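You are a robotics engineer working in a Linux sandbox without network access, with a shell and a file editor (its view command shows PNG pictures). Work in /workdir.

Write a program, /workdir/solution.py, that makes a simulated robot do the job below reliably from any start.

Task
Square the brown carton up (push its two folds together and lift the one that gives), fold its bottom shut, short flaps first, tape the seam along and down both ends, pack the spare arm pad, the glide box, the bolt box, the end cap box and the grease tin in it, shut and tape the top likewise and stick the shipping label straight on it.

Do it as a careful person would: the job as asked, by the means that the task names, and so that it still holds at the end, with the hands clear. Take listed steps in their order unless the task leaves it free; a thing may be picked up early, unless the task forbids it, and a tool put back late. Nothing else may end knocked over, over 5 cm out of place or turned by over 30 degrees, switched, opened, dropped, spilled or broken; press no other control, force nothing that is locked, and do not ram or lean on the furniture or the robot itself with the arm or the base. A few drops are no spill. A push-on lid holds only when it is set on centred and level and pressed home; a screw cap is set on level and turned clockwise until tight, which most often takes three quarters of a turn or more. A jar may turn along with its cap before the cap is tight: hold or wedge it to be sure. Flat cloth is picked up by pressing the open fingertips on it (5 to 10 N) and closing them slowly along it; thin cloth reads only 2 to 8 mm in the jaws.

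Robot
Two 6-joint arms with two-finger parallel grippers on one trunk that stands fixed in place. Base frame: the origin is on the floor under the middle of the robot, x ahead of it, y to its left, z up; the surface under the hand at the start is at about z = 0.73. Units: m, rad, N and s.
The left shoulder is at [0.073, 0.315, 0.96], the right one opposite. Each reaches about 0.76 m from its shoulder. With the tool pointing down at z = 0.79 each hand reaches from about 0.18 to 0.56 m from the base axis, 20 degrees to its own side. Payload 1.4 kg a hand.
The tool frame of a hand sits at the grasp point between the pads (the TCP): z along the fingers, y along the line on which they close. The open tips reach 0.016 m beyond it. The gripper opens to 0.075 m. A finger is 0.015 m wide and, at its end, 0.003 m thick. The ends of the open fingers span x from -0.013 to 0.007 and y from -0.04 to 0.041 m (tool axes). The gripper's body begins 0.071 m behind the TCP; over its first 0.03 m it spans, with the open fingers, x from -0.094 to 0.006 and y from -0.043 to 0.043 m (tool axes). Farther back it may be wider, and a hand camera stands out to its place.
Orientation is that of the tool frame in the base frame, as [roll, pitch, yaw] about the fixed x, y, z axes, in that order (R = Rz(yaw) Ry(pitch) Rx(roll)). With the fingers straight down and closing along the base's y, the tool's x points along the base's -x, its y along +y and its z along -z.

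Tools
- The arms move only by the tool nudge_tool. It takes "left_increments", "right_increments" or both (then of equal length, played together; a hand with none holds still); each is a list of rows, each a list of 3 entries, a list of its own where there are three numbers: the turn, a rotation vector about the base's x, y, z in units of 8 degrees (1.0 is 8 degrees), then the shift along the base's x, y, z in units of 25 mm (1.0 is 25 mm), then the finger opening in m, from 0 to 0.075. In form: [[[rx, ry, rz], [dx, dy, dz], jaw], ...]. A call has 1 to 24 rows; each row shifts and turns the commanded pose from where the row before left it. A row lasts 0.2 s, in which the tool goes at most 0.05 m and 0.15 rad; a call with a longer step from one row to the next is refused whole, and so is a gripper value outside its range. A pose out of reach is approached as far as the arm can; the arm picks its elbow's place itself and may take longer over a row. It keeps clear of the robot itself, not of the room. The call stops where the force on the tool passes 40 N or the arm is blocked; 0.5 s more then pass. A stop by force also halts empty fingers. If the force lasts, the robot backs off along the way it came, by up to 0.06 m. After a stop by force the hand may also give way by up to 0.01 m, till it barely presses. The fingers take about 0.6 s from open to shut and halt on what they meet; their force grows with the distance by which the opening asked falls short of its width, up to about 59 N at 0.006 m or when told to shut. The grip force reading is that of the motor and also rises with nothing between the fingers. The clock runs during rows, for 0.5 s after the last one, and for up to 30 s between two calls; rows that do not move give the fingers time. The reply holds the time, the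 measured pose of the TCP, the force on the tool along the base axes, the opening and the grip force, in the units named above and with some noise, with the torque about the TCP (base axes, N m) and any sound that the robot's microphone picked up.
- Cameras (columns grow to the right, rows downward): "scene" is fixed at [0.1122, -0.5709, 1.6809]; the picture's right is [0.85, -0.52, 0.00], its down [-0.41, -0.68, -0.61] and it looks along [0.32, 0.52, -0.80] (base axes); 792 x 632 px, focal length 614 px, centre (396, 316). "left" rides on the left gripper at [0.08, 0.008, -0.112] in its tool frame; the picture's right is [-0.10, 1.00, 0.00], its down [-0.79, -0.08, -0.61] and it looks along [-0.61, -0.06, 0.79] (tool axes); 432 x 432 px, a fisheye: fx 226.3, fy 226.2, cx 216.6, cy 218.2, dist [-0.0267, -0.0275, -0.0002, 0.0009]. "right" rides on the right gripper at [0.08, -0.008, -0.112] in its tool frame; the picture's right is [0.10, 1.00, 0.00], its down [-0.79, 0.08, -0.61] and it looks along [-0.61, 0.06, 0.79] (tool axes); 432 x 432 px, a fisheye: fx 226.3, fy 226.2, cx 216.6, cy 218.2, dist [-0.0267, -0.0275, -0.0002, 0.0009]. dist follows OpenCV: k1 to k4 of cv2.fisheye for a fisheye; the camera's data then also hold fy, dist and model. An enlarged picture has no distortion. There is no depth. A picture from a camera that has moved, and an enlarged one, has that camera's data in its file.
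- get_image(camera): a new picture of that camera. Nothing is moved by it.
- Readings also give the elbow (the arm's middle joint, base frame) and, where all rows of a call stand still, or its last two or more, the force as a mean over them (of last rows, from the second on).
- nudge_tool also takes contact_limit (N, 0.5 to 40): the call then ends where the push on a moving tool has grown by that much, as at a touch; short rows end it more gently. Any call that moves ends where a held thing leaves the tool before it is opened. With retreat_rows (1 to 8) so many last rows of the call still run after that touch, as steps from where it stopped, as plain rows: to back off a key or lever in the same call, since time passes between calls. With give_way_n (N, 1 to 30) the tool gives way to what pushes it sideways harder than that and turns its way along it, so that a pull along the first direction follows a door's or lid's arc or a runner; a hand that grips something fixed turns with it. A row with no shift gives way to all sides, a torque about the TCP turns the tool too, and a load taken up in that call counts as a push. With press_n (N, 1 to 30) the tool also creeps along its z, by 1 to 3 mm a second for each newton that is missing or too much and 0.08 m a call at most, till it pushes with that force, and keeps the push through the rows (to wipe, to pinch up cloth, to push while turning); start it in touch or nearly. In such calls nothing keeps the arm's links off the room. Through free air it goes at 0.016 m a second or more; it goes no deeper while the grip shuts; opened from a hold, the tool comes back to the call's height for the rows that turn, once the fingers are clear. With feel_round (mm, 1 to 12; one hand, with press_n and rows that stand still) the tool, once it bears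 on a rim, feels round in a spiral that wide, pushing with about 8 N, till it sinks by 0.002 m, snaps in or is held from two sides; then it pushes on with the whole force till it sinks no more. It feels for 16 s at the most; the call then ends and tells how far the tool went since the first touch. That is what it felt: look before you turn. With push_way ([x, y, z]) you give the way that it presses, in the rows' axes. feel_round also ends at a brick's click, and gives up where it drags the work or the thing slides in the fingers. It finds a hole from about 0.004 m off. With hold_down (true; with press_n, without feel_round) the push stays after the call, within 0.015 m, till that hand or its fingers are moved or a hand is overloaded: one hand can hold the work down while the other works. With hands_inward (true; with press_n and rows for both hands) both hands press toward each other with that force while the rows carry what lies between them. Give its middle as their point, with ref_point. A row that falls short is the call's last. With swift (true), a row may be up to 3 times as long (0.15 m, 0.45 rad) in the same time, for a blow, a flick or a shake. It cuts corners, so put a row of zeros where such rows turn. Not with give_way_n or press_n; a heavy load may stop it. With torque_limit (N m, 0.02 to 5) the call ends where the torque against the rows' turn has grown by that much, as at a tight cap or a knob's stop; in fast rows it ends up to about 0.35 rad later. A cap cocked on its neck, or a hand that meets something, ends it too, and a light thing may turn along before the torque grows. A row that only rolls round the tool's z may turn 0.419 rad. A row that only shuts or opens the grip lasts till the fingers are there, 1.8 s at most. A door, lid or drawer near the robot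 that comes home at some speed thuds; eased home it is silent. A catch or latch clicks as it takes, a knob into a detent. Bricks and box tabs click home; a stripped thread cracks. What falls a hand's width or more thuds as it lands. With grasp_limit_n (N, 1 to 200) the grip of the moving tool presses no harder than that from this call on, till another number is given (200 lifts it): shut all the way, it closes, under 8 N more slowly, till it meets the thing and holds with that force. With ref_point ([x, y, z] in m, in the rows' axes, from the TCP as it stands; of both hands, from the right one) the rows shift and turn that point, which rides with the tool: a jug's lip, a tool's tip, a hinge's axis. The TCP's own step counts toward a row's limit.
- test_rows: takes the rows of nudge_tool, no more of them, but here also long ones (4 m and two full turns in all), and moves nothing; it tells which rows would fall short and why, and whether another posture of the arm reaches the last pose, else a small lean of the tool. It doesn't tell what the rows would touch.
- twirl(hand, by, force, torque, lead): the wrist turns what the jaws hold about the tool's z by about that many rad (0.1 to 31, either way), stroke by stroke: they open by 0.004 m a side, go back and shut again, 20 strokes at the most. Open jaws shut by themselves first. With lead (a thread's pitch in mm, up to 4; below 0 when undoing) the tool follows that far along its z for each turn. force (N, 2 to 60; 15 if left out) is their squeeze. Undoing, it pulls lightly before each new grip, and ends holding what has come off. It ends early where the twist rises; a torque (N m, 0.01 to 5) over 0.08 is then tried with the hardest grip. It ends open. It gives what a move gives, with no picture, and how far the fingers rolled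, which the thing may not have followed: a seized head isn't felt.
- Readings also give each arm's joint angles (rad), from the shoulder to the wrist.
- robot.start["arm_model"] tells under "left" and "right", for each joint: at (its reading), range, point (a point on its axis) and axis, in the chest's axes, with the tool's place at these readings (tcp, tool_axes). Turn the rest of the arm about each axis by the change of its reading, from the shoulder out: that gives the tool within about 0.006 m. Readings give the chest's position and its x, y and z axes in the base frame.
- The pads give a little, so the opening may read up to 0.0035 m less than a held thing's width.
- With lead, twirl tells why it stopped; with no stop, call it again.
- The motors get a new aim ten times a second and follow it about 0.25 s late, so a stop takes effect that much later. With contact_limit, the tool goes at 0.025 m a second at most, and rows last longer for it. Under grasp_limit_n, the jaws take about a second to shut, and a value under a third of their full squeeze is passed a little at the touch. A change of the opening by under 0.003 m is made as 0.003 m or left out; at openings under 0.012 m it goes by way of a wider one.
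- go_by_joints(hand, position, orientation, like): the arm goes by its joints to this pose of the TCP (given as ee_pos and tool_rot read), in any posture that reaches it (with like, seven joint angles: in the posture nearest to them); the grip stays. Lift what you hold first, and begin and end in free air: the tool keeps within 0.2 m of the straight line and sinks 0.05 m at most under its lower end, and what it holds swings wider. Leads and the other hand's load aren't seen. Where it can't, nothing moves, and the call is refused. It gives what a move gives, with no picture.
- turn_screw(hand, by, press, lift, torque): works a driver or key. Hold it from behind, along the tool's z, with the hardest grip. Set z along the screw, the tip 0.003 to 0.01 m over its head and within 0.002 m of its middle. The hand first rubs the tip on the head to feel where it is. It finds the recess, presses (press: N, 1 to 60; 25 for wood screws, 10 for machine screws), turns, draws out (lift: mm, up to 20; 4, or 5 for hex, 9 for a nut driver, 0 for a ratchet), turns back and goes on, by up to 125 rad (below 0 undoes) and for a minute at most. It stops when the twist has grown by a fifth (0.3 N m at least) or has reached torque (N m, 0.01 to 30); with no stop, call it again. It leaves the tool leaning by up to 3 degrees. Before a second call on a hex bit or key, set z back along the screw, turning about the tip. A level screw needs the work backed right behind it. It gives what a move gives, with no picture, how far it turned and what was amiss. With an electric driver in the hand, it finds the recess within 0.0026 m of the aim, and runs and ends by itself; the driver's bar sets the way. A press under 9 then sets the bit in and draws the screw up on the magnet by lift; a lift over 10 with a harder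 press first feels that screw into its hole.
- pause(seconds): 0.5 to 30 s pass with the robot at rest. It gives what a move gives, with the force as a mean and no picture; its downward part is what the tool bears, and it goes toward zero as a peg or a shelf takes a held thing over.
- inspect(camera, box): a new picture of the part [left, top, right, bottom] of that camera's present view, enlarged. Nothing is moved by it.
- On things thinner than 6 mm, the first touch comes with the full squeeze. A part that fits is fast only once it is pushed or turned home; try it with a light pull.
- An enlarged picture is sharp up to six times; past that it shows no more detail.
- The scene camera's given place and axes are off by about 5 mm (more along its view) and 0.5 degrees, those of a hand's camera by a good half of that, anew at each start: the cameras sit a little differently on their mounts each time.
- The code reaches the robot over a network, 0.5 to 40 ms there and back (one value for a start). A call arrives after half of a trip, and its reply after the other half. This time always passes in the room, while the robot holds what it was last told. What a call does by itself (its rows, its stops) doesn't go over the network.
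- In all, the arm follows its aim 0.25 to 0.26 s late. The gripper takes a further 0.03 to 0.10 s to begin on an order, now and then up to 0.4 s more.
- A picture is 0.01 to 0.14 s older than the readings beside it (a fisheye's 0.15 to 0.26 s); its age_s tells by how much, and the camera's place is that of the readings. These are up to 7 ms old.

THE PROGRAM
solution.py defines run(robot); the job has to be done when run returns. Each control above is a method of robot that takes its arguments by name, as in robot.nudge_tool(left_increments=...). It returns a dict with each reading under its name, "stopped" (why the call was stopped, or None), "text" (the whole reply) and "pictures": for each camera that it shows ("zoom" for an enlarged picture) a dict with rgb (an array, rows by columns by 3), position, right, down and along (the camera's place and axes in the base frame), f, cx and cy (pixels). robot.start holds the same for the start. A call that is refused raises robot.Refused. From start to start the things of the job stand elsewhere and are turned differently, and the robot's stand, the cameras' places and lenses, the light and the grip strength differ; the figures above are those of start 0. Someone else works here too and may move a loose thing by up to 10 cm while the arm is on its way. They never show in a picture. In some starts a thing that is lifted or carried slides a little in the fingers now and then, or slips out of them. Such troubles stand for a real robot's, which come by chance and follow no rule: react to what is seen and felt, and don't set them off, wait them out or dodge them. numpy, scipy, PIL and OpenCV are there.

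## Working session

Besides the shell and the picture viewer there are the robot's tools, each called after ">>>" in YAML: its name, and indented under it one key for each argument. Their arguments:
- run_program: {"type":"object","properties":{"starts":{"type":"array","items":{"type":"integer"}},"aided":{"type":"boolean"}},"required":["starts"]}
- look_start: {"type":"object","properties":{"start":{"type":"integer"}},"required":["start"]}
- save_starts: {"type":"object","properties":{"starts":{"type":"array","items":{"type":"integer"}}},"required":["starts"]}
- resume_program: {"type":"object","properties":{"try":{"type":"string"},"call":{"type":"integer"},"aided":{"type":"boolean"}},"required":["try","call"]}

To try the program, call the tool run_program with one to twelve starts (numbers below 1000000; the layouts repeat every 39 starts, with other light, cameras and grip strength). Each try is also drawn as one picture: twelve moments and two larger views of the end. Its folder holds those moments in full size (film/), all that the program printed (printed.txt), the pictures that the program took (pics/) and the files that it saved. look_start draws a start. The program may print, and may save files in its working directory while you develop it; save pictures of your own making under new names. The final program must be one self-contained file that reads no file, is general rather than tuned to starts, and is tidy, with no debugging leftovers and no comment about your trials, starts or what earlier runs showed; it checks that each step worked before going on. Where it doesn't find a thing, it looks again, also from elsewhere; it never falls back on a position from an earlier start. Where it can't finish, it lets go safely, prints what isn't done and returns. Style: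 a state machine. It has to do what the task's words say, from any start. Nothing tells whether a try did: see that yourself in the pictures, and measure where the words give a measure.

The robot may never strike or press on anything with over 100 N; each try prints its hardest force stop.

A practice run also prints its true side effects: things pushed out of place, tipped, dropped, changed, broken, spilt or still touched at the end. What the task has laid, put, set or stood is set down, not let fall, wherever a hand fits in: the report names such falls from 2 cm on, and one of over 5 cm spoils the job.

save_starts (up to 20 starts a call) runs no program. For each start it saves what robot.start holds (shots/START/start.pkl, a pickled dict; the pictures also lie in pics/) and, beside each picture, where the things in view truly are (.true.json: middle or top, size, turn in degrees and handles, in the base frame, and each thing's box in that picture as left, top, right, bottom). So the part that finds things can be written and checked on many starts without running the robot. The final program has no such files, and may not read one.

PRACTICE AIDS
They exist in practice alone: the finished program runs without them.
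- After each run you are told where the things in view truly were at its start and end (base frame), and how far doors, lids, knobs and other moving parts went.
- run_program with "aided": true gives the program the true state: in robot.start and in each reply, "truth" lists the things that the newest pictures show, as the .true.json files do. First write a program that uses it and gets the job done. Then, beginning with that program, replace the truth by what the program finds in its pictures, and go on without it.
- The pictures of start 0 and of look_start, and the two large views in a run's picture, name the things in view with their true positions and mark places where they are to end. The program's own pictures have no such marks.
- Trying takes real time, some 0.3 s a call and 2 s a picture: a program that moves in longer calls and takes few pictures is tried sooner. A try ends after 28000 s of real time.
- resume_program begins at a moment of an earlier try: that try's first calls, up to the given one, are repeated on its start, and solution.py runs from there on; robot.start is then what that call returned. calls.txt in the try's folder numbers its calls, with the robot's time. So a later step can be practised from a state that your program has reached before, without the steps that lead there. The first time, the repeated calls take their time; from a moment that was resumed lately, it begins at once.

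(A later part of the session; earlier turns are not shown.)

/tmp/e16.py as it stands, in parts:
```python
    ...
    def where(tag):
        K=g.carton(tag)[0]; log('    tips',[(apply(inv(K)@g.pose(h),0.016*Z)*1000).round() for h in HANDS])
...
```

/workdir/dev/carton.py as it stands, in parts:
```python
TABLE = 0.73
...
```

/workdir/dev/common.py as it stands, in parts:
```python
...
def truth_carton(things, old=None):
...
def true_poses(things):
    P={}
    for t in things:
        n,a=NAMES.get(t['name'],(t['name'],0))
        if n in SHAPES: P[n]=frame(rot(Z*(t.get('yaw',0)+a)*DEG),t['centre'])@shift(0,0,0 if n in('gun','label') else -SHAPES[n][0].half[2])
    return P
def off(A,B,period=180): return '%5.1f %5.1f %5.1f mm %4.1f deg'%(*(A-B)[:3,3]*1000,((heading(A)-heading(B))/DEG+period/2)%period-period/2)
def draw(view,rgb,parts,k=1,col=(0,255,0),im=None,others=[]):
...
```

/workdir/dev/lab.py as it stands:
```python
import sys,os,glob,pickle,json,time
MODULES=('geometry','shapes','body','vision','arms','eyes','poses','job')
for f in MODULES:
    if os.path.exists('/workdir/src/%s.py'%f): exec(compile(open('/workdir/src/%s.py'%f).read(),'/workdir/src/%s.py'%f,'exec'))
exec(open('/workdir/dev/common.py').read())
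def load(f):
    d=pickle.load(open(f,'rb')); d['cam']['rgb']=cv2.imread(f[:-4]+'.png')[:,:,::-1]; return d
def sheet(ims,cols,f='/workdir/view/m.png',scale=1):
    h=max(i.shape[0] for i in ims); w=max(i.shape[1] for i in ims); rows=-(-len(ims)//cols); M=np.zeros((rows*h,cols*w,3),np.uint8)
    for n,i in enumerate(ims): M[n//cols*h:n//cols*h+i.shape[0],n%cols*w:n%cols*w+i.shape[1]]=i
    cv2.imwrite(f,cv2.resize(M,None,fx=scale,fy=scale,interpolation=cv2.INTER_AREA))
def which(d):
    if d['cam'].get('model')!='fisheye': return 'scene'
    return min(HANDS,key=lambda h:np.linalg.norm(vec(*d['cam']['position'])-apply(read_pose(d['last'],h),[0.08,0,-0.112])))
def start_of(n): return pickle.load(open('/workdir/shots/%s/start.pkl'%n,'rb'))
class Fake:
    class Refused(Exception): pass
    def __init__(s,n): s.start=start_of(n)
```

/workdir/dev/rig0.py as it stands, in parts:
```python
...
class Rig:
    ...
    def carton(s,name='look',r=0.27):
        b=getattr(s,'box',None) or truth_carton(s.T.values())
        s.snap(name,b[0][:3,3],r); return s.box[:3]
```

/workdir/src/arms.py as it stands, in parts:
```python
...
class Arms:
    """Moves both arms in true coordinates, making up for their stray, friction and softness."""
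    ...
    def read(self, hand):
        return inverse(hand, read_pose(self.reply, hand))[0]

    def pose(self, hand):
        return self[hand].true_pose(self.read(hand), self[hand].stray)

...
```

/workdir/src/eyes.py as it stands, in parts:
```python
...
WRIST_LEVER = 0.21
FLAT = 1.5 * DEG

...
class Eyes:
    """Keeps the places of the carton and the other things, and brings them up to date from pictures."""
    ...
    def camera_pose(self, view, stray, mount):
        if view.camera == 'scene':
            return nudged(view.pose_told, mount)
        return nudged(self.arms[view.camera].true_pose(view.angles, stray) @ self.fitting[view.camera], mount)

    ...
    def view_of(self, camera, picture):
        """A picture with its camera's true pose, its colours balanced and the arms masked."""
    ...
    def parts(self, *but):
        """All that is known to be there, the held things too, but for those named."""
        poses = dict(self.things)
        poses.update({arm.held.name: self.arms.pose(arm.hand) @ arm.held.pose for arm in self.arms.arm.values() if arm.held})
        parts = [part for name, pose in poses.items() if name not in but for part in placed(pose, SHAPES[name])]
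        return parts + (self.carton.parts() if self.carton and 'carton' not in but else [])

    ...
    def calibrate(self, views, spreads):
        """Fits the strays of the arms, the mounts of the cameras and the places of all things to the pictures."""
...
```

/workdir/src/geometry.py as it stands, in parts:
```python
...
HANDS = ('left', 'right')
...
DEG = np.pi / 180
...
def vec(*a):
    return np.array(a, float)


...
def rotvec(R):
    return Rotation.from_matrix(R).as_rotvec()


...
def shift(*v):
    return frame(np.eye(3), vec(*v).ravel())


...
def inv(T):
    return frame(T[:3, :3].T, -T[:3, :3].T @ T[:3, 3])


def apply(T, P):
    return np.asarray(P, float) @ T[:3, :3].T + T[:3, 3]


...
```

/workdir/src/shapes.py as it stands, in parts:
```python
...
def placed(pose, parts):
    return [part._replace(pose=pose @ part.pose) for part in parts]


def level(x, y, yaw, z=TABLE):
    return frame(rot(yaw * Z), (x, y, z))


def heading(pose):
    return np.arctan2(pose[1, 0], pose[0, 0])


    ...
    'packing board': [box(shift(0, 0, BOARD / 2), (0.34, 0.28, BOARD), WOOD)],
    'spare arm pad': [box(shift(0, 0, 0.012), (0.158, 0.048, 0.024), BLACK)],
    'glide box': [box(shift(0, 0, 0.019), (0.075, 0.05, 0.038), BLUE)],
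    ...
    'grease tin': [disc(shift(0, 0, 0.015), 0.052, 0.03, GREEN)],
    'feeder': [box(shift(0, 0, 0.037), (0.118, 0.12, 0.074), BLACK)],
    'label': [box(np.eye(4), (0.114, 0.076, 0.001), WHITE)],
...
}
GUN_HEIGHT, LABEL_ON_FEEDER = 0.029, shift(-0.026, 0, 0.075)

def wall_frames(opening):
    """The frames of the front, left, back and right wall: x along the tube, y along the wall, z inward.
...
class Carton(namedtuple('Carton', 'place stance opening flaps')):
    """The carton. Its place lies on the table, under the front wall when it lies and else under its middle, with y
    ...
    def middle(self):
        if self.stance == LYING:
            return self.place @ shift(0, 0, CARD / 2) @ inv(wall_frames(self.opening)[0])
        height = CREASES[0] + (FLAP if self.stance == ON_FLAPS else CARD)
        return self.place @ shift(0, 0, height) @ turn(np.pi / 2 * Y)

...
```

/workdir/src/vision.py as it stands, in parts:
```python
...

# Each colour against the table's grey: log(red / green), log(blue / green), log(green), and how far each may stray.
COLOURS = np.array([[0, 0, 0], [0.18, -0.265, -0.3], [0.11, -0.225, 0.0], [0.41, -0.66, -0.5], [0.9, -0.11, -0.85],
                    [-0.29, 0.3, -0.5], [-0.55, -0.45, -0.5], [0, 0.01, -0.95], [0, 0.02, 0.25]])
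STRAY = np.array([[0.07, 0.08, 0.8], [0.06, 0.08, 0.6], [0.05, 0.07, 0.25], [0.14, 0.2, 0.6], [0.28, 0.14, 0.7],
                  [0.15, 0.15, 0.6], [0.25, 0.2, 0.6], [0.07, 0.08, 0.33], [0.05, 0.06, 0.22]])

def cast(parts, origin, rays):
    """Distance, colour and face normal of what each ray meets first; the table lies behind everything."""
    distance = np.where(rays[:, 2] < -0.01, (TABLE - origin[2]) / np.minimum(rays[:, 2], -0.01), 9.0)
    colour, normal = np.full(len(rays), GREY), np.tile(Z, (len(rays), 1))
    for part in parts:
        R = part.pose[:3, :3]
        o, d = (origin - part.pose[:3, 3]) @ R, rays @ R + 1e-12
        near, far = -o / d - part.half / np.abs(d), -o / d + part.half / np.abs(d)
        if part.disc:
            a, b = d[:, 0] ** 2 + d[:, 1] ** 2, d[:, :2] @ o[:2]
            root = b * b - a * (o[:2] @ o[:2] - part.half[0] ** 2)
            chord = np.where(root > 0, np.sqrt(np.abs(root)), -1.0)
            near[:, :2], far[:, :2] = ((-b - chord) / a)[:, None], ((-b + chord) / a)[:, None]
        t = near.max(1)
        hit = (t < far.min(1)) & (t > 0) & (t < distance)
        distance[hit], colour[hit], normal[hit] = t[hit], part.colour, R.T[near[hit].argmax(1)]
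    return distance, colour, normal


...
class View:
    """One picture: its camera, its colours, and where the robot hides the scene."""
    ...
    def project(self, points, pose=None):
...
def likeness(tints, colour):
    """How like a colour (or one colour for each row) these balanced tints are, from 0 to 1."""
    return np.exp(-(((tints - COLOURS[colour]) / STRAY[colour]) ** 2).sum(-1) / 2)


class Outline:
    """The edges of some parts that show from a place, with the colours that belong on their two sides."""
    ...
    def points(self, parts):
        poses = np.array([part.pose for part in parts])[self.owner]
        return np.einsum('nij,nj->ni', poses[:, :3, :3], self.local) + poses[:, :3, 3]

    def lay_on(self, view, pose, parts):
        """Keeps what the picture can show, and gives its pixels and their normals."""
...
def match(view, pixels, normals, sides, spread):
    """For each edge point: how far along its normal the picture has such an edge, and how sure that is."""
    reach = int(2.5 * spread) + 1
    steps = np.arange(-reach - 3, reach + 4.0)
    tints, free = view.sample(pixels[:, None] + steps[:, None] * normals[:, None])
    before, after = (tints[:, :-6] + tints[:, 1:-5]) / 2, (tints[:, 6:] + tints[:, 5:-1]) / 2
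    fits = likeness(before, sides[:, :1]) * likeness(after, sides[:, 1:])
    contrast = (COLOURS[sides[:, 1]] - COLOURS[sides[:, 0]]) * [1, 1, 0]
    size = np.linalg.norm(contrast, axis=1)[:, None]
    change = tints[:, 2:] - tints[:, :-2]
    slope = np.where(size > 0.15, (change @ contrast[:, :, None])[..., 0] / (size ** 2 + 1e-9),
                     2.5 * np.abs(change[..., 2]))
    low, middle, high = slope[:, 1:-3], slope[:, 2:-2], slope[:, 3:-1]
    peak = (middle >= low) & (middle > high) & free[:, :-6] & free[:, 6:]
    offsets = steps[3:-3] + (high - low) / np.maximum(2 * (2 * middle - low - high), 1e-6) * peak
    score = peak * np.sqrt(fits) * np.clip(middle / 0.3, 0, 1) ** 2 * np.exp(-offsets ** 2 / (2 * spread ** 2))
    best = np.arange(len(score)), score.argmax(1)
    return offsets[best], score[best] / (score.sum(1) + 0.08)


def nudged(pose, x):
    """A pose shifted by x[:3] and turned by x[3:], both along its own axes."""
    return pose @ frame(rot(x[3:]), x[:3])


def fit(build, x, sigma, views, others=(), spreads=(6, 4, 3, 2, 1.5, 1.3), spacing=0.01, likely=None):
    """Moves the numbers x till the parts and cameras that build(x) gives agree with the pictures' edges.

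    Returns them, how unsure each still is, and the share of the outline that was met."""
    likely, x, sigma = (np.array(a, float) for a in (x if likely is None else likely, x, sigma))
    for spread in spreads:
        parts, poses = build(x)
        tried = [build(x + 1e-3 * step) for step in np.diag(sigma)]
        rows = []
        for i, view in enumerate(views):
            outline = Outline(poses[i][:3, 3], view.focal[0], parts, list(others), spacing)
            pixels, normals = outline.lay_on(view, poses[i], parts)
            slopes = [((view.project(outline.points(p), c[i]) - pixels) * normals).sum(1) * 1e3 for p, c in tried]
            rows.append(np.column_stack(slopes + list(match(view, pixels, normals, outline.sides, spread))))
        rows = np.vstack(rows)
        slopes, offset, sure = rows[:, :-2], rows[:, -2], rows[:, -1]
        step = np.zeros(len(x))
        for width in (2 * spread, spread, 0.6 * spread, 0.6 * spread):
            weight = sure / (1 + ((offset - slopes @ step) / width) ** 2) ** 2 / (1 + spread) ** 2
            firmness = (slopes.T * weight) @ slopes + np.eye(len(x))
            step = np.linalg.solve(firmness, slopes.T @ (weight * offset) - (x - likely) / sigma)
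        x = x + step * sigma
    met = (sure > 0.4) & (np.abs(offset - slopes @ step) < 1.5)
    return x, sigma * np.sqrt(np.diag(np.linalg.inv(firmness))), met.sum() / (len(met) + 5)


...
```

View /workdir/view/m.png

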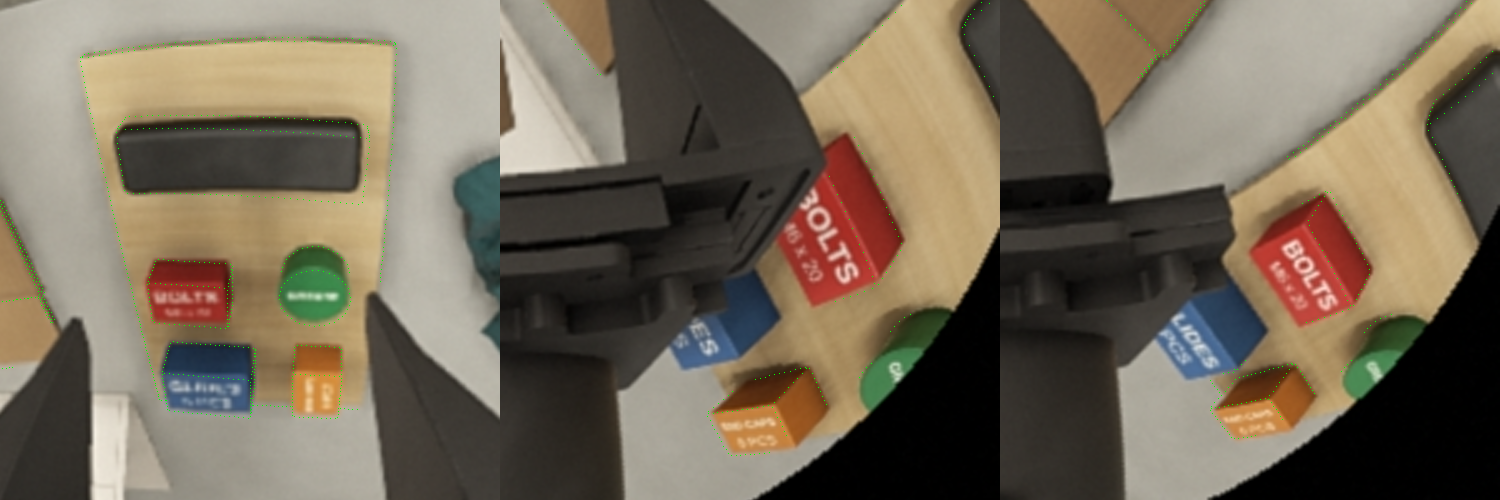

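```bash
cd /workdir; python3 - <<'E'
s=open('/workdir/src/vision.py').read()
a=s.index("    contrast = (COLOURS[sides"); b=s.index("    low, middle, high")
s=s[:a]+'''    contrast = linear(COLOURS[sides[:, 1]]) - linear(COLOURS[sides[:, 0]])
    size, values = (contrast ** 2).sum(1)[:, None], linear(tints)
    slope = np.where(size > 0, ((values[:, 2:] - values[:, :-2]) @ contrast[:, :, None])[..., 0] / (size + 1e-9),
                     2.5 * np.abs(tints[:, 2:, 2] - tints[:, :-2, 2]))
'''+s[b:]
s=s.replace('''    return np.exp(-(((tints - COLOURS[colour]) / STRAY[colour]) ** 2).sum(-1) / 2)
''','''    off = (tints - COLOURS[colour]) / STRAY[colour]
    off[..., 2] *= np.where(off[..., 2] < 0, SHADE[colour], 1)
    return np.exp(-(off ** 2).sum(-1) / 2)


def linear(tints):
    """Tints as amounts of light, which mix evenly across an edge; brightness counts less than hue."""
    return np.exp(tints[..., 2:]) * np.concatenate([np.exp(tints[..., :2]) - 1, 0 * tints[..., 2:] + 0.25], -1)
''')
s=s.replace("\n\n\ndef cast","\nSHADE = vec(1, 0.7, 0.6, 0.7, 0.7, 0.7, 0.7, 0.15, 0.7)\n\n\ndef cast",1)
s=s.replace("and how far each may stray.","how far each may stray,\n# and how much it counts when it is darker than that.")
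s=s.replace("middle / 0.3,","middle / 0.25,")
open('/workdir/src/vision.py','w').write(s)
E
python3 dev/t10.py 5
```

```text
t0 | first | 2.4039766788482666 |   0.7  11.9  -0.8 mm -1.5 deg |   5.7   3.7   0.0 mm -0.9 deg |  -5.7  -2.3   0.0 mm -1.6 deg
   cal 0.78 3.3451452255249023
   small 5.232542991638184
   cal 0.75 7.1526899337768555
   gauge  -3.5  -2.6  -0.8 mm -0.1 deg open 2.0
     spare ar  -0.9   1.1   1.0 mm -1.0 deg
     glide bo  -0.6  -0.5   0.9 mm -1.6 deg
     bolt box  -0.1   0.9   0.9 mm  0.2 deg
     end cap   -1.1  -1.0   1.0 mm  0.2 deg
     grease t  -0.4   0.2   1.0 mm 89.8 deg
     label      0.3   0.1   0.6 mm -0.1 deg
     order bo  -0.7   0.1   1.0 mm -0.3 deg
     feeder     9.7  -0.3   0.6 mm -0.2 deg
     packing   -0.3  -0.0   0.6 mm -0.1 deg
     gun       -1.4  -0.5   0.6 mm  0.2 deg
     left [-0.1  0.3  0.1  5.6 -0.3  0.4] [22.119 -1.649 -2.201] [0.7 0.9 0.6] err [4.2 0.9 2. ] [0.8 1.1 1.6]
     right [ 0.   0.2  0.2 -2.5 -0.5 -0.9] [-11.164   1.056   1.05 ] [-0.   1.3 -2.9] err [ 1.5 -0.6  0.2] [1.1 1.5 0.9]
10 | first | 2.3358452320098877 |   9.9   5.1  -0.8 mm  0.4 deg | -16.3  14.3   0.0 mm  0.2 deg | -12.3  11.3   0.0 mm -0.6 deg
   cal 0.76 3.278097152709961
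   small 5.143224000930786
   cal 0.76 7.161479949951172
   gauge  -1.5  -2.1  -0.8 mm -0.4 deg open 2.0
     spare ar  -1.8  -0.8   0.9 mm -1.1 deg
     glide bo  -1.0  -0.6   1.0 mm  0.1 deg
     bolt box  -1.7   0.7   0.9 mm -0.0 deg
     end cap   -1.2   0.2   0.9 mm  0.5 deg
     grease t  -1.7   0.3   0.9 mm -89.9 deg
     label      2.0   0.2   0.6 mm -0.1 deg
     gun        0.5  -0.1   0.6 mm  0.3 deg
     packing    1.5   0.5   0.6 mm -0.2 deg
     feeder    11.4   0.3   0.6 mm  0.1 deg
     order bo  -2.0  -0.1   0.9 mm  0.0 deg
     left [ 0.6  0.2  0.   3.3 -2.2 -0.8] [13.19   1.516 -0.945] [0.3 0.9 0.1] err [4.1 1.3 0. ] [0.8 1.2 1.5]
     right [-0.1 -0.1  0.1  0.9 -1.1  0.2] [1.071 0.662 0.364] [ 0.4 -1.3 -3.8] err [ 1.2 -1.   0.7] [1.6 1.3 0.8]
15 | first | 2.2808144092559814 |  -6.6 -12.4  -0.8 mm  0.9 deg |  -6.3  -6.3   0.0 mm  0.3 deg |  -6.0 -14.7   0.0 mm  0.7 deg
   cal 0.77 3.2335147857666016
   small 5.1213905811309814
   cal 0.74 7.10187029838562
   gauge  -0.4  -0.6  -0.8 mm  0.2 deg open 2.0
     spare ar  -0.7  -2.6   0.9 mm -1.1 deg
     glide bo  -0.2  -0.9   1.0 mm -0.3 deg
     bolt box   0.8  -1.2   1.0 mm -6.0 deg
     end cap    0.2  -0.4   0.9 mm -0.3 deg
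     grease t   0.1   1.7   0.9 mm 89.6 deg
     label      0.5   0.9   0.6 mm -0.5 deg
     order bo  -0.1   0.0   0.9 mm -0.2 deg
     feeder    -1.7   0.4   0.6 mm  0.1 deg
     packing   -1.0   0.2   0.6 mm -0.2 deg
     gun       -1.9  -0.3   0.6 mm  0.2 deg
     left [ 0.1 -0.1  0.  -2.8 -0.9  0.6] [-10.458   1.652   0.388] [ 0.4  0.2 -2.5] err [3.6 1.3 0.6] [0.8 1.3 1.1]
     right [-0.3  0.1  0.  -2.2  0.6  2.3] [-8.259 -3.437  1.762] [ 0.6 -0.1 -3.4] err [ 1.8 -1.3  0.3] [1.  1.7 1.4]
t2 | first | 2.217299699783325 |  40.4  -1.6  -0.8 mm -4.3 deg |   7.3   5.3   0.0 mm  0.3 deg |  12.0 -11.7   0.0 mm -4.0 deg
   cal 0.73 3.188260078430176
   small 5.013901948928833
   cal 0.72 7.019603967666626
   gauge   0.5   1.0  -0.8 mm  0.1 deg open 2.0
     spare ar   0.5  -2.8   0.9 mm -0.2 deg
     glide bo   0.2  -0.4   0.9 mm  0.5 deg
     bolt box  -0.7  -0.6   1.0 mm -5.4 deg
     end cap    0.2   0.4   0.9 mm  0.3 deg
     grease t   1.3   0.1   0.9 mm -89.8 deg
     label      0.8  -0.5   0.6 mm  0.4 deg
     gun       -0.4  -0.4   0.7 mm  0.9 deg
     packing    0.1  -0.2   0.6 mm  0.6 deg
     feeder     9.8   0.6   0.6 mm  0.3 deg
     order bo   1.6   0.1   0.9 mm  0.2 deg
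     left [-0.2 -0.  -0.  -2.4  1.6 -0.8] [-8.68  -0.764  1.33 ] [-2.1  1.6 -1.7] err [3.1 0.2 1.1] [1.5 1.  0.9]
     right [ 0.1  0.   0.   2.1 -0.1 -4.4] [ 8.747  2.501 -1.796] [-1.8 -1.7  0. ] err [ 1.4 -1.6  0.5] [0.7 1.3 0.8]
t6 | first | 2.3798320293426514 |  17.4   6.1  -0.8 mm  2.3 deg |   9.0   9.0   0.0 mm  1.1 deg |  -5.7   4.3   0.0 mm -0.3 deg
   cal 0.73 3.3294479846954346
   small 5.226245403289795
   cal 0.74 7.220995903015137
   gauge  -2.7   0.0  -0.8 mm  0.1 deg open 2.0
     spare ar  -1.1   0.3   0.9 mm -1.6 deg
     glide bo  -1.0   0.8   1.0 mm -0.9 deg
     bolt box  -1.6   0.4   1.0 mm -1.6 deg
     end cap   -1.7   1.0   0.9 mm -0.9 deg
     grease t  -1.6   0.9   0.9 mm 89.4 deg
     label     -2.3  -0.8   0.6 mm -0.3 deg
     order bo  -1.0  -0.2   0.9 mm -0.5 deg
     feeder     8.6   0.5   0.6 mm -0.2 deg
     packing   -1.1  -0.9   0.6 mm -0.4 deg
     gun       -2.1  -1.2   0.6 mm  0.2 deg
     left [-0.1  0.1  0.1  1.5 -0.   2.4] [ 4.426 -1.194  0.186] [ 1.8  1.6 -5.5] err [0.  1.3 0.6] [2.5 0.7 1.9]
     right [-0.2  0.3  0.  -1.2  0.9 -2.6] [-3.23   1.77  -1.107] [ 0.7  1.8 -1.6] err [ 1.8 -0.4 -1.1] [1.2 1.6 0.9]
```

```bash
cd /workdir; sed -i 's/^FLAT = 1.5 \* DEG/FLAT = 2 * DEG/' src/eyes.py; cat > dev/t3.py <<'E'
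exec(open('/workdir/dev/lab.py').read())
_p=Outline.points
def pts(self,parts):
    H=np.array([p.half for p in parts])
    if not hasattr(self,'H'): self.H=H
    l=self.local; self.local=l*(H/self.H)[self.owner]; r=_p(self,parts); self.local=l; return r
Outline.points=pts
out=[];ims=[]
for run in sorted(glob.glob('/workdir/runs/061*')):
    D=[load(f) for f in sorted(glob.glob(run+'/s*.pkl'))]; things=[t for d in D for t in d['truth']]; P=true_poses(things); K=truth_carton(things)
    r=Fake(run.split('start')[1]); A=Arms(r); E=Eyes(r,A); V=[]
    C=K[0]@wall_frames(K[1])[0]; E.carton=Carton(level(*C[:2,3],heading(C)),LYING,FLAT,np.zeros(4)); E.things=dict(P); parts=E.parts()
    for d in D:
        A.reply=d['last']; v=E.view_of(which(d),d['cam']); told=v.pose
        x,u,m=fit(lambda x:(parts,[nudged(v.pose,x)]),np.zeros(6),[.01]*3+[.05]*3,[v],spreads=(14,10,7,5,3.5,2.5,1.7,1.3,1.3)); v.pose=nudged(v.pose,x); v.rgb=d['cam']['rgb']
        out.append(dict(run=run,h=v.camera,told=told,true=v.pose,u=u,m=m,last=d['last'],cmd=d['cmd']))
        if u[:3].max()<0.003 or v.camera=='scene': V.append(v)
    for n in('feeder','spare arm pad','bolt box'):
        p=SHAPES[n][0]; sh=lambda x:[box(P[n]@shift(x[0],x[1],x[4]/2),x[2:],p.colour)]
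        x,u,m=fit(lambda x:(sh(x),[v.pose for v in V]),np.r_[0,0,2*p.half],[.01]*5,V,E.parts(n),spreads=(6,4,3,2,2,1.3,1.3),spacing=0.005); print(n,(x*1000).round(1),round(m,2),end=' | ')
        if n=='feeder':
            v=V[2]; im=draw(v,v.rgb,sh(x),k=3); c=(v.project(P[n][:3,3]+[0,0,.04])[0]*3).astype(int).clip(170,1100); ims.append(im[c[1]-170:c[1]+170,c[0]-170:c[0]+170])
    print()
pickle.dump(out,open('/workdir/dev/cams.pkl','wb')); sheet(ims,5)
E
python3 dev/t3.py;  python3 dev/t10.py 5 | grep -E 'err|gauge'
```

```text
feeder [  5.2  -0.5 105.5 119.6  74.5] 0.51 | spare arm pad [  1.5  -0.6 157.1  46.1  19.7] 0.67 | bolt box [ 0.9 -0.3 59.4 38.9 29.6] 0.86 | 
feeder [  4.5  -0.4 106.4 119.   74.1] 0.57 | spare arm pad [ -1.5   1.3 158.8  45.1  20.2] 0.78 | bolt box [-1.7  0.  59.2 40.2 29.7] 0.87 | 
feeder [  5.6  -0.4 105.2 118.6  74.4] 0.59 | spare arm pad [ -2.    1.8 156.5  42.3  20.7] 0.69 | bolt box [-1.7  0.4 58.8 38.6 30.1] 0.83 | 
feeder [  4.7  -0.7 106.6 120.3  73.5] 0.59 | spare arm pad [  0.1   3.6 153.4  39.8  22.1] 0.69 | bolt box [-0.7  0.6 58.6 38.5 30.5] 0.84 | 
feeder [  4.9  -0.1 106.3 118.9  73.7] 0.62 | spare arm pad [  0.2   1.8 155.7  39.2  23.8] 0.74 | bolt box [-0.9  0.9 59.3 39.8 29.8] 0.85 | 
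   gauge  -3.3  -2.7  -0.0 mm -0.1 deg open 2.0
     left [-0.1  0.3  0.1  5.5 -0.3  0.4] [21.987 -1.682 -2.062] [0.5 0.6 0.4] err [3.  0.4 1.6] [1.  1.  1.2]
     right [ 0.   0.2  0.2 -2.5 -0.4 -0.9] [-11.035   1.023   1.275] [-0.   1.6 -2.4] err [ 1.4 -0.3 -0.2] [0.9 1.1 1. ]
   gauge  -1.5  -2.3  -0.0 mm -0.4 deg open 2.0
     left [ 0.6  0.2  0.   3.3 -2.2 -0.8] [13.197  1.537 -0.905] [-0.   0.8  0.1] err [3.3 1.3 0.6] [0.9 1.3 1.1]
     right [-0.1 -0.1  0.1  0.9 -1.1  0.2] [1.113 0.762 0.615] [ 0.3 -1.1 -3.7] err [ 1.3 -0.3  1.1] [1.5 1.3 0.7]
   gauge   0.1  -0.9  -0.0 mm  0.2 deg open 2.0
     left [ 0.2 -0.1  0.  -2.7 -0.9  0.5] [-10.227   1.152   0.716] [ 0.2  0.1 -2.2] err [3.1 1.3 0. ] [0.8 1.1 1.5]
     right [-0.4  0.   0.  -2.1  0.6  2.2] [-8.208 -3.073  1.991] [ 0.4 -0.4 -3.1] err [ 1.1 -1.1 -0.2] [1.2 1.6 1.4]
   gauge   0.6   0.9  -0.0 mm  0.1 deg open 2.0
     left [-0.2 -0.1 -0.  -2.4  1.6 -0.8] [-8.926 -1.064  1.494] [-2.3  1.7 -1.8] err [3.  1.  0.9] [1.  1.  1.2]
     right [ 0.  -0.   0.   2.1 -0.1 -4.4] [ 8.712  2.439 -1.395] [-1.7 -1.6  0.1] err [ 1.  -1.3  0.6] [0.7 1.  0.8]
   gauge  -2.7  -0.1  -0.0 mm  0.0 deg open 2.0
     left [-0.   0.1  0.1  1.6 -0.   2.4] [ 4.714 -1.462  0.336] [ 1.8  1.6 -5.4] err [0.1 1.4 0.2] [2.2 1.  1.6]
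     right [-0.1  0.3  0.  -1.1  0.8 -2.5] [-3.067  1.836 -0.833] [ 0.8  2.3 -1.7] err [ 1.9 -0.9 -0.5] [1.  1.  1.2]
```

View /workdir/view/m.png

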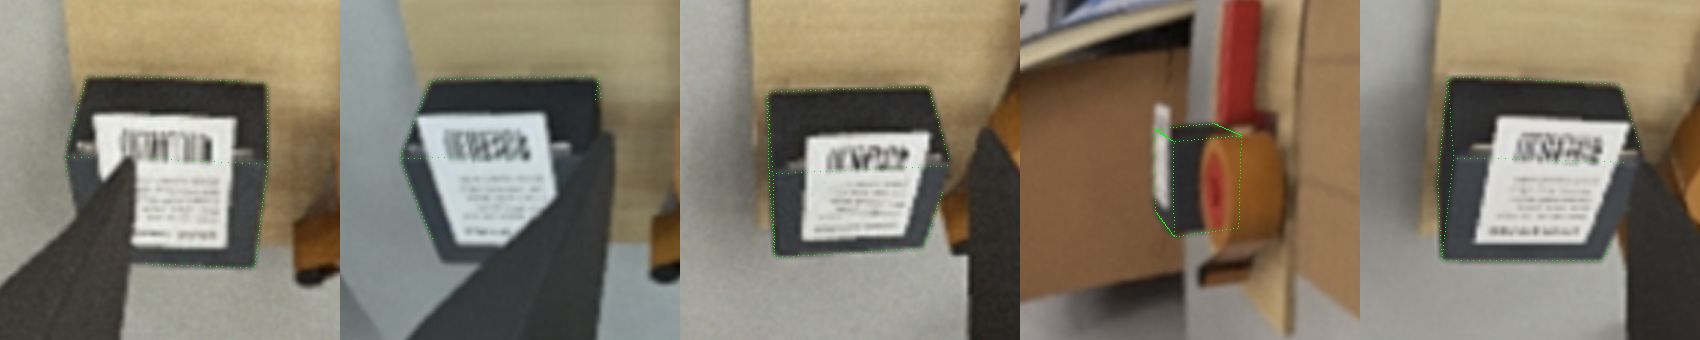

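```bash
cd /workdir; sed -i "s/'feeder': \[box(shift(0, 0, 0.037), (0.118, 0.12, 0.074), BLACK)\]/'feeder': [box(shift(0, 0, 0.037), (0.106, 0.119, 0.074), BLACK)]/; s/(0.158, 0.048, 0.024), BLACK/(0.158, 0.047, 0.023), BLACK/; s/shift(-0.026, 0, 0.075)/shift(-0.031, 0, 0.075)/" src/shapes.py
sed -i "s/@shift(0,0,0 if n in('gun','label')/@shift(0.005*(n=='feeder')*np.sign(np.cos((t.get('yaw',0)+a)*DEG)),0,0 if n in('gun','label')/" dev/common.py
python3 dev/t3.py >/dev/null
cat >> dev/t10.py <<'E'
    if len(sys.argv)>3:
        for i,(d,o) in enumerate(zip(D,oo)):
            h=which(d); A.reply=d['last']; v=E.view_of(h,d['cam']); Dl=inv(o['true'])@G@v.pose
            if h=='left': print(i,(Dl[:3,3]*1000).round(1),(rotvec(Dl[:3,:3])/DEG).round(2),'world',((G@v.pose-o['true'])[:3,3]*1000).round(1),(rotvec((G@v.pose)[:3,:3]@o['true'][:3,:3].T)/DEG).round(2),(o['u'][:3]*1000).round(1),round(o['m'],2))
E
python3 dev/t10.py 1 g h | tail -17 | cut -c1-200
```

```text
     gun       -0.7  -0.4  -0.1 mm  0.2 deg
     left [-0.   0.3  0.1  5.5 -0.3  0.4] [22.002 -1.698 -2.071] [0.4 0.6 0.4] err [3.  0.4 1.6] [1.1 1.  1.2]
     right [ 0.   0.2  0.2 -2.5 -0.5 -0.9] [-10.957   1.085   1.306] [ 0.1  1.6 -2.4] err [ 1.3 -0.2 -0.2] [0.8 1.1 1. ]
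[('spare arm pad', 89.0, [0.16, 0.05, 0.024]), ('glide box', 89.0, [0.075, 0.05, 0.038]), ('bolt box', 89.0, [0.06, 0.04, 0.03]), ('end cap box', 179.0, [0.055, 0.04, 0.034]), ('grease tin', 89.0, [0.
1 [-0.4  4.7  3.4] [ 0.88  0.06 -0.06] world [ 5.6 -0.9  1.4] [ 0.08  0.88 -0.03] [1.2 2.5 1.3] 0.79
3 [-1.9  3.6  1.5] [ 0.63  0.5  -0.59] world [3.9 1.1 1.7] [-0.26  0.94 -0.19] [1.2 1.4 0.9] 0.68
4 [-2.5  4.8 -0.2] [ 0.46  0.58 -0.55] world [3.8 2.3 3.1] [-0.12  0.92  0.07] [1.4 1.4 0.7] 0.76
5 [11.3 -3.3 -3.9] [-0.47 -1.44 -0.72] world [11.1  2.1  5.2] [ 0.    1.65 -0.25] [5.5 3.5 1.7] 0.91
6 [ 6.6  1.5 -2.7] [-0.5  -0.22 -1.33] world [5.  3.2 4.2] [-0.99  0.97  0.4 ] [2.8 3.5 1.2] 0.94
7 [ 4.   0.8 -0. ] [-0.07 -0.43 -0.63] world [3.4 2.2 0.5] [-0.46  0.53 -0.31] [1.7 2.  0.8] 0.8
8 [-1.6  4.   1.5] [ 0.85  0.42 -0.62] world [3.4 0.2 3.1] [-0.31  1.08  0.07] [1.5 1.5 0.8] 0.84
9 [-2.3  2.3  0.8] [ 0.21  0.13 -0.31] world [ 2.1 -0.6  2.6] [-0.26  0.28  0.1 ] [1.4 1.3 0.8] 0.76
10 [-4.5  7.7  1.3] [ 1.36  0.35 -0.59] world [8.4 1.3 2.9] [-0.6   1.36 -0.33] [1.5 1.7 0.9] 0.83
11 [1.5 6.5 1.1] [ 0.36  0.35 -0.51] world [ 4.2 -0.4  5.3] [-0.15  0.39  0.58] [1.6 1.7 0.6] 0.8
12 [-7.7  2.8 -0.7] [ 0.85  1.23 -0.32] world [8.  1.1 1.6] [-0.54  1.43 -0.04] [2.1 1.9 0.9] 0.8
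13 [-6.8  3.5 -1. ] [ 0.43  0.63 -0.02] world [6.3 3.3 3. ] [-0.32  0.64 -0.26] [2.6 1.4 1.4] 0.8
14 [ 4.  -2.1 -1. ] [-0.38 -0.61 -0.6 ] world [ 4.2  1.3 -1.8] [-0.32  0.8  -0.38] [2.8 1.6 0.9] 0.79
```

```bash
cd /workdir; cat > dev/t11.py <<'E'
exec(open('/workdir/dev/lab.py').read())
O=pickle.load(open('/workdir/dev/cams.pkl','rb'))
for run in sorted(glob.glob('/workdir/runs/061*'))[:3]:
    D=[load(f) for f in sorted(glob.glob(run+'/s*.pkl'))]; things=[t for d in D for t in d['truth']]; P=true_poses(things); K=truth_carton(things)
    r=Fake(run.split('start')[1]); A=Arms(r); E=Eyes(r,A); V=[]; oo=[o for o in O if o['run']==run]
    C=K[0]@wall_frames(K[1])[0]; E.carton=Carton(level(*C[:2,3],heading(C)),LYING,FLAT,np.zeros(4)); E.things=dict(P); R={}
    for d,o in zip(D,oo):
        A.reply=d['last']; v=E.view_of(which(d),d['cam']); v.pose=o['true']; V.append(v)
        if o['u'][:3].max()>0.003: continue
        for n in ('carton','order board','packing board'):
            T=E.carton.middle() if n=='carton' else P[n]; parts=E.carton.parts() if n=='carton' else placed(T,SHAPES[n])
            ol=Outline(v.pose[:3,3],v.focal[0],parts,E.parts(n),0.005); px,nm=ol.lay_on(v,v.pose,parts); of,su=match(v,px,nm,ol.sides,2)
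            p=ol.points(parts); L=apply(inv(T),p); w=ol.ways@T[:3,:3]
            for i in np.nonzero((su>0.5)&(ol.sides[:,0]!=ol.sides[:,1])&((ol.sides==GREY).any(1)))[0]:
                ax=1 if abs(w[i,0])>0.9 else 0; sl=(v.project(p[i]+0.001*T[:3,ax])[0]-px[i])@nm[i]
                if abs(sl)>0.4: R.setdefault((n[:6],'xy'[ax],int(np.sign(L[i,ax])),int(p[i,2]>0.7335)),[]).append(of[i]/sl)
    print(run[-2:],' '.join('%s%s%+d z%d:%.1f(%d)'%(*k,np.median(v),len(v)) for k,v in sorted(R.items()) if len(v)>30))
    for sub,rep in(([0,1,2,3,4,5,6,7,15,16,17,18,19],1),([0,1,2,3,4,5,6,7,15,16,17,18,19],2),(range(27),2)):
        for h in HANDS: A[h].stray=np.zeros(9); E.mount[h]=np.zeros(6)
        W=[V[i] for i in sub]; E.calibrate(W,(14,10,7,5,3)); 
        for _ in range(rep): E.calibrate(W,(4,3,2,1.5,1.3))
        G=K[0]@inv(E.carton.middle())
        for h in HANDS:
            e=[np.r_[(apply(G@E.camera_pose(v,A[h].stray,E.mount[h]),0.17*Z)-apply(o['true'],0.17*Z))*1000,rotvec((G@E.camera_pose(v,A[h].stray,E.mount[h]))[:3,:3]@o['true'][:3,:3].T)/DEG] for v,o in zip(V,oo) if v.camera==h and o['u'][:3].max()<0.0025]
            print('   ',len(W),rep,h[0],np.mean(e,0).round(1),end='')
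        print()
E
python3 dev/t11.py
```

```text
t0 cartonx-1 z0:0.5(592) cartonx-1 z1:-0.1(1846) cartonx+1 z1:-0.1(295) cartony-1 z1:-0.2(982) cartony+1 z0:-0.5(320) cartony+1 z1:0.4(772) order x+1 z0:0.2(51) order x+1 z1:0.6(44) order y-1 z1:-0.0(38) order y+1 z0:-0.3(181) order y+1 z1:0.5(152) packinx-1 z0:1.4(142) packiny-1 z1:0.3(39) packiny+1 z0:-1.6(103) packiny+1 z1:1.3(177)
    13 1 l [ 3.   0.4  1.5 -0.3  0.9 -0. ]    13 1 r [ 1.3 -0.2 -0.2  0.1  0.3  0. ]
    13 2 l [ 3.   0.3  1.5 -0.3  0.9 -0. ]    13 2 r [ 1.3 -0.2 -0.2  0.1  0.3  0. ]
    27 2 l [ 2.5  1.8 -0.4 -0.3  0.7 -0. ]    27 2 r [ 1.6 -0.4  0.4  0.1  0.5  0.1]
10 cartonx-1 z0:0.5(376) cartonx-1 z1:0.1(2000) cartonx+1 z1:-0.3(454) cartony-1 z1:-0.1(786) cartony+1 z0:-0.5(349) cartony+1 z1:0.3(875) order x-1 z0:0.8(81) order x-1 z1:-0.3(113) order y-1 z0:0.3(226) order y-1 z1:-0.5(170) order y+1 z0:-0.2(58) order y+1 z1:0.1(86) packinx-1 z0:2.7(193) packinx-1 z1:0.1(57) packiny-1 z1:1.3(39) packiny+1 z0:-2.1(187) packiny+1 z1:1.2(138)
    13 1 l [ 3.3  1.3  0.7 -0.1  0.6  0.2]    13 1 r [ 1.2 -0.2  1.2  0.   0.6  0. ]
    13 2 l [ 3.3  1.3  0.7 -0.1  0.6  0.2]    13 2 r [ 1.2 -0.2  1.2  0.   0.6  0. ]
    27 2 l [ 2.   0.8 -0.1 -0.2  0.7  0.1]    27 2 r [1.7 0.2 0.6 0.1 0.4 0.2]
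15 cartonx-1 z0:0.6(908) cartonx-1 z1:-0.1(1934) cartonx+1 z1:-0.2(199) cartony-1 z1:-0.3(1080) cartony+1 z0:-0.9(234) cartony+1 z1:0.3(743) order x-1 z0:3.3(55) order y-1 z0:1.5(176) order y-1 z1:-0.1(122) packinx-1 z0:2.8(190) packiny-1 z0:0.3(52) packiny-1 z1:0.3(59) packiny+1 z0:-1.8(185) packiny+1 z1:1.0(163)
    13 1 l [ 2.9  1.4  0.  -0.5  0.7 -0.1]    13 1 r [ 1.6 -1.3 -0.1  0.3  0.3  0.1]
    13 2 l [ 3.   1.4  0.  -0.5  0.7 -0.1]    13 2 r [ 1.5 -1.2 -0.2  0.3  0.3  0.1]
    27 2 l [ 1.8  1.6 -0.8 -0.2  0.4 -0.1]    27 2 r [ 0.2 -0.  -0.1  0.2  0.1  0.1]
```

```bash
cd /workdir
cat > dev/t12.py <<'E'
exec(open('/workdir/dev/lab.py').read())
ims=[]
for i in range(20):
    p=start_of(i)['pictures']['scene']; v=View(p)
    xs,ys=np.arange(1.0,0.2,-0.004),np.arange(0.85,-0.7,-0.004)
    P=np.stack(np.broadcast_arrays(xs[:,None],ys[None],TABLE),-1); u=v.project(P).astype(np.float32)
    im=cv2.remap(np.ascontiguousarray(p['rgb'][:,:,::-1]),u,None,cv2.INTER_LINEAR)
    for x in(.7,.8): cv2.line(im,(0,int((1-x)/.004)),(400,int((1-x)/.004)),(0,0,255))
    cv2.line(im,(int(.85/.004),0),(int(.85/.004),200),(255,0,0)); cv2.putText(im,str(i),(5,22),0,.7,(0,255,0),2); ims.append(im)
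sheet(ims,4)
E
python3 dev/t12.py
```

```text
(no output)
```

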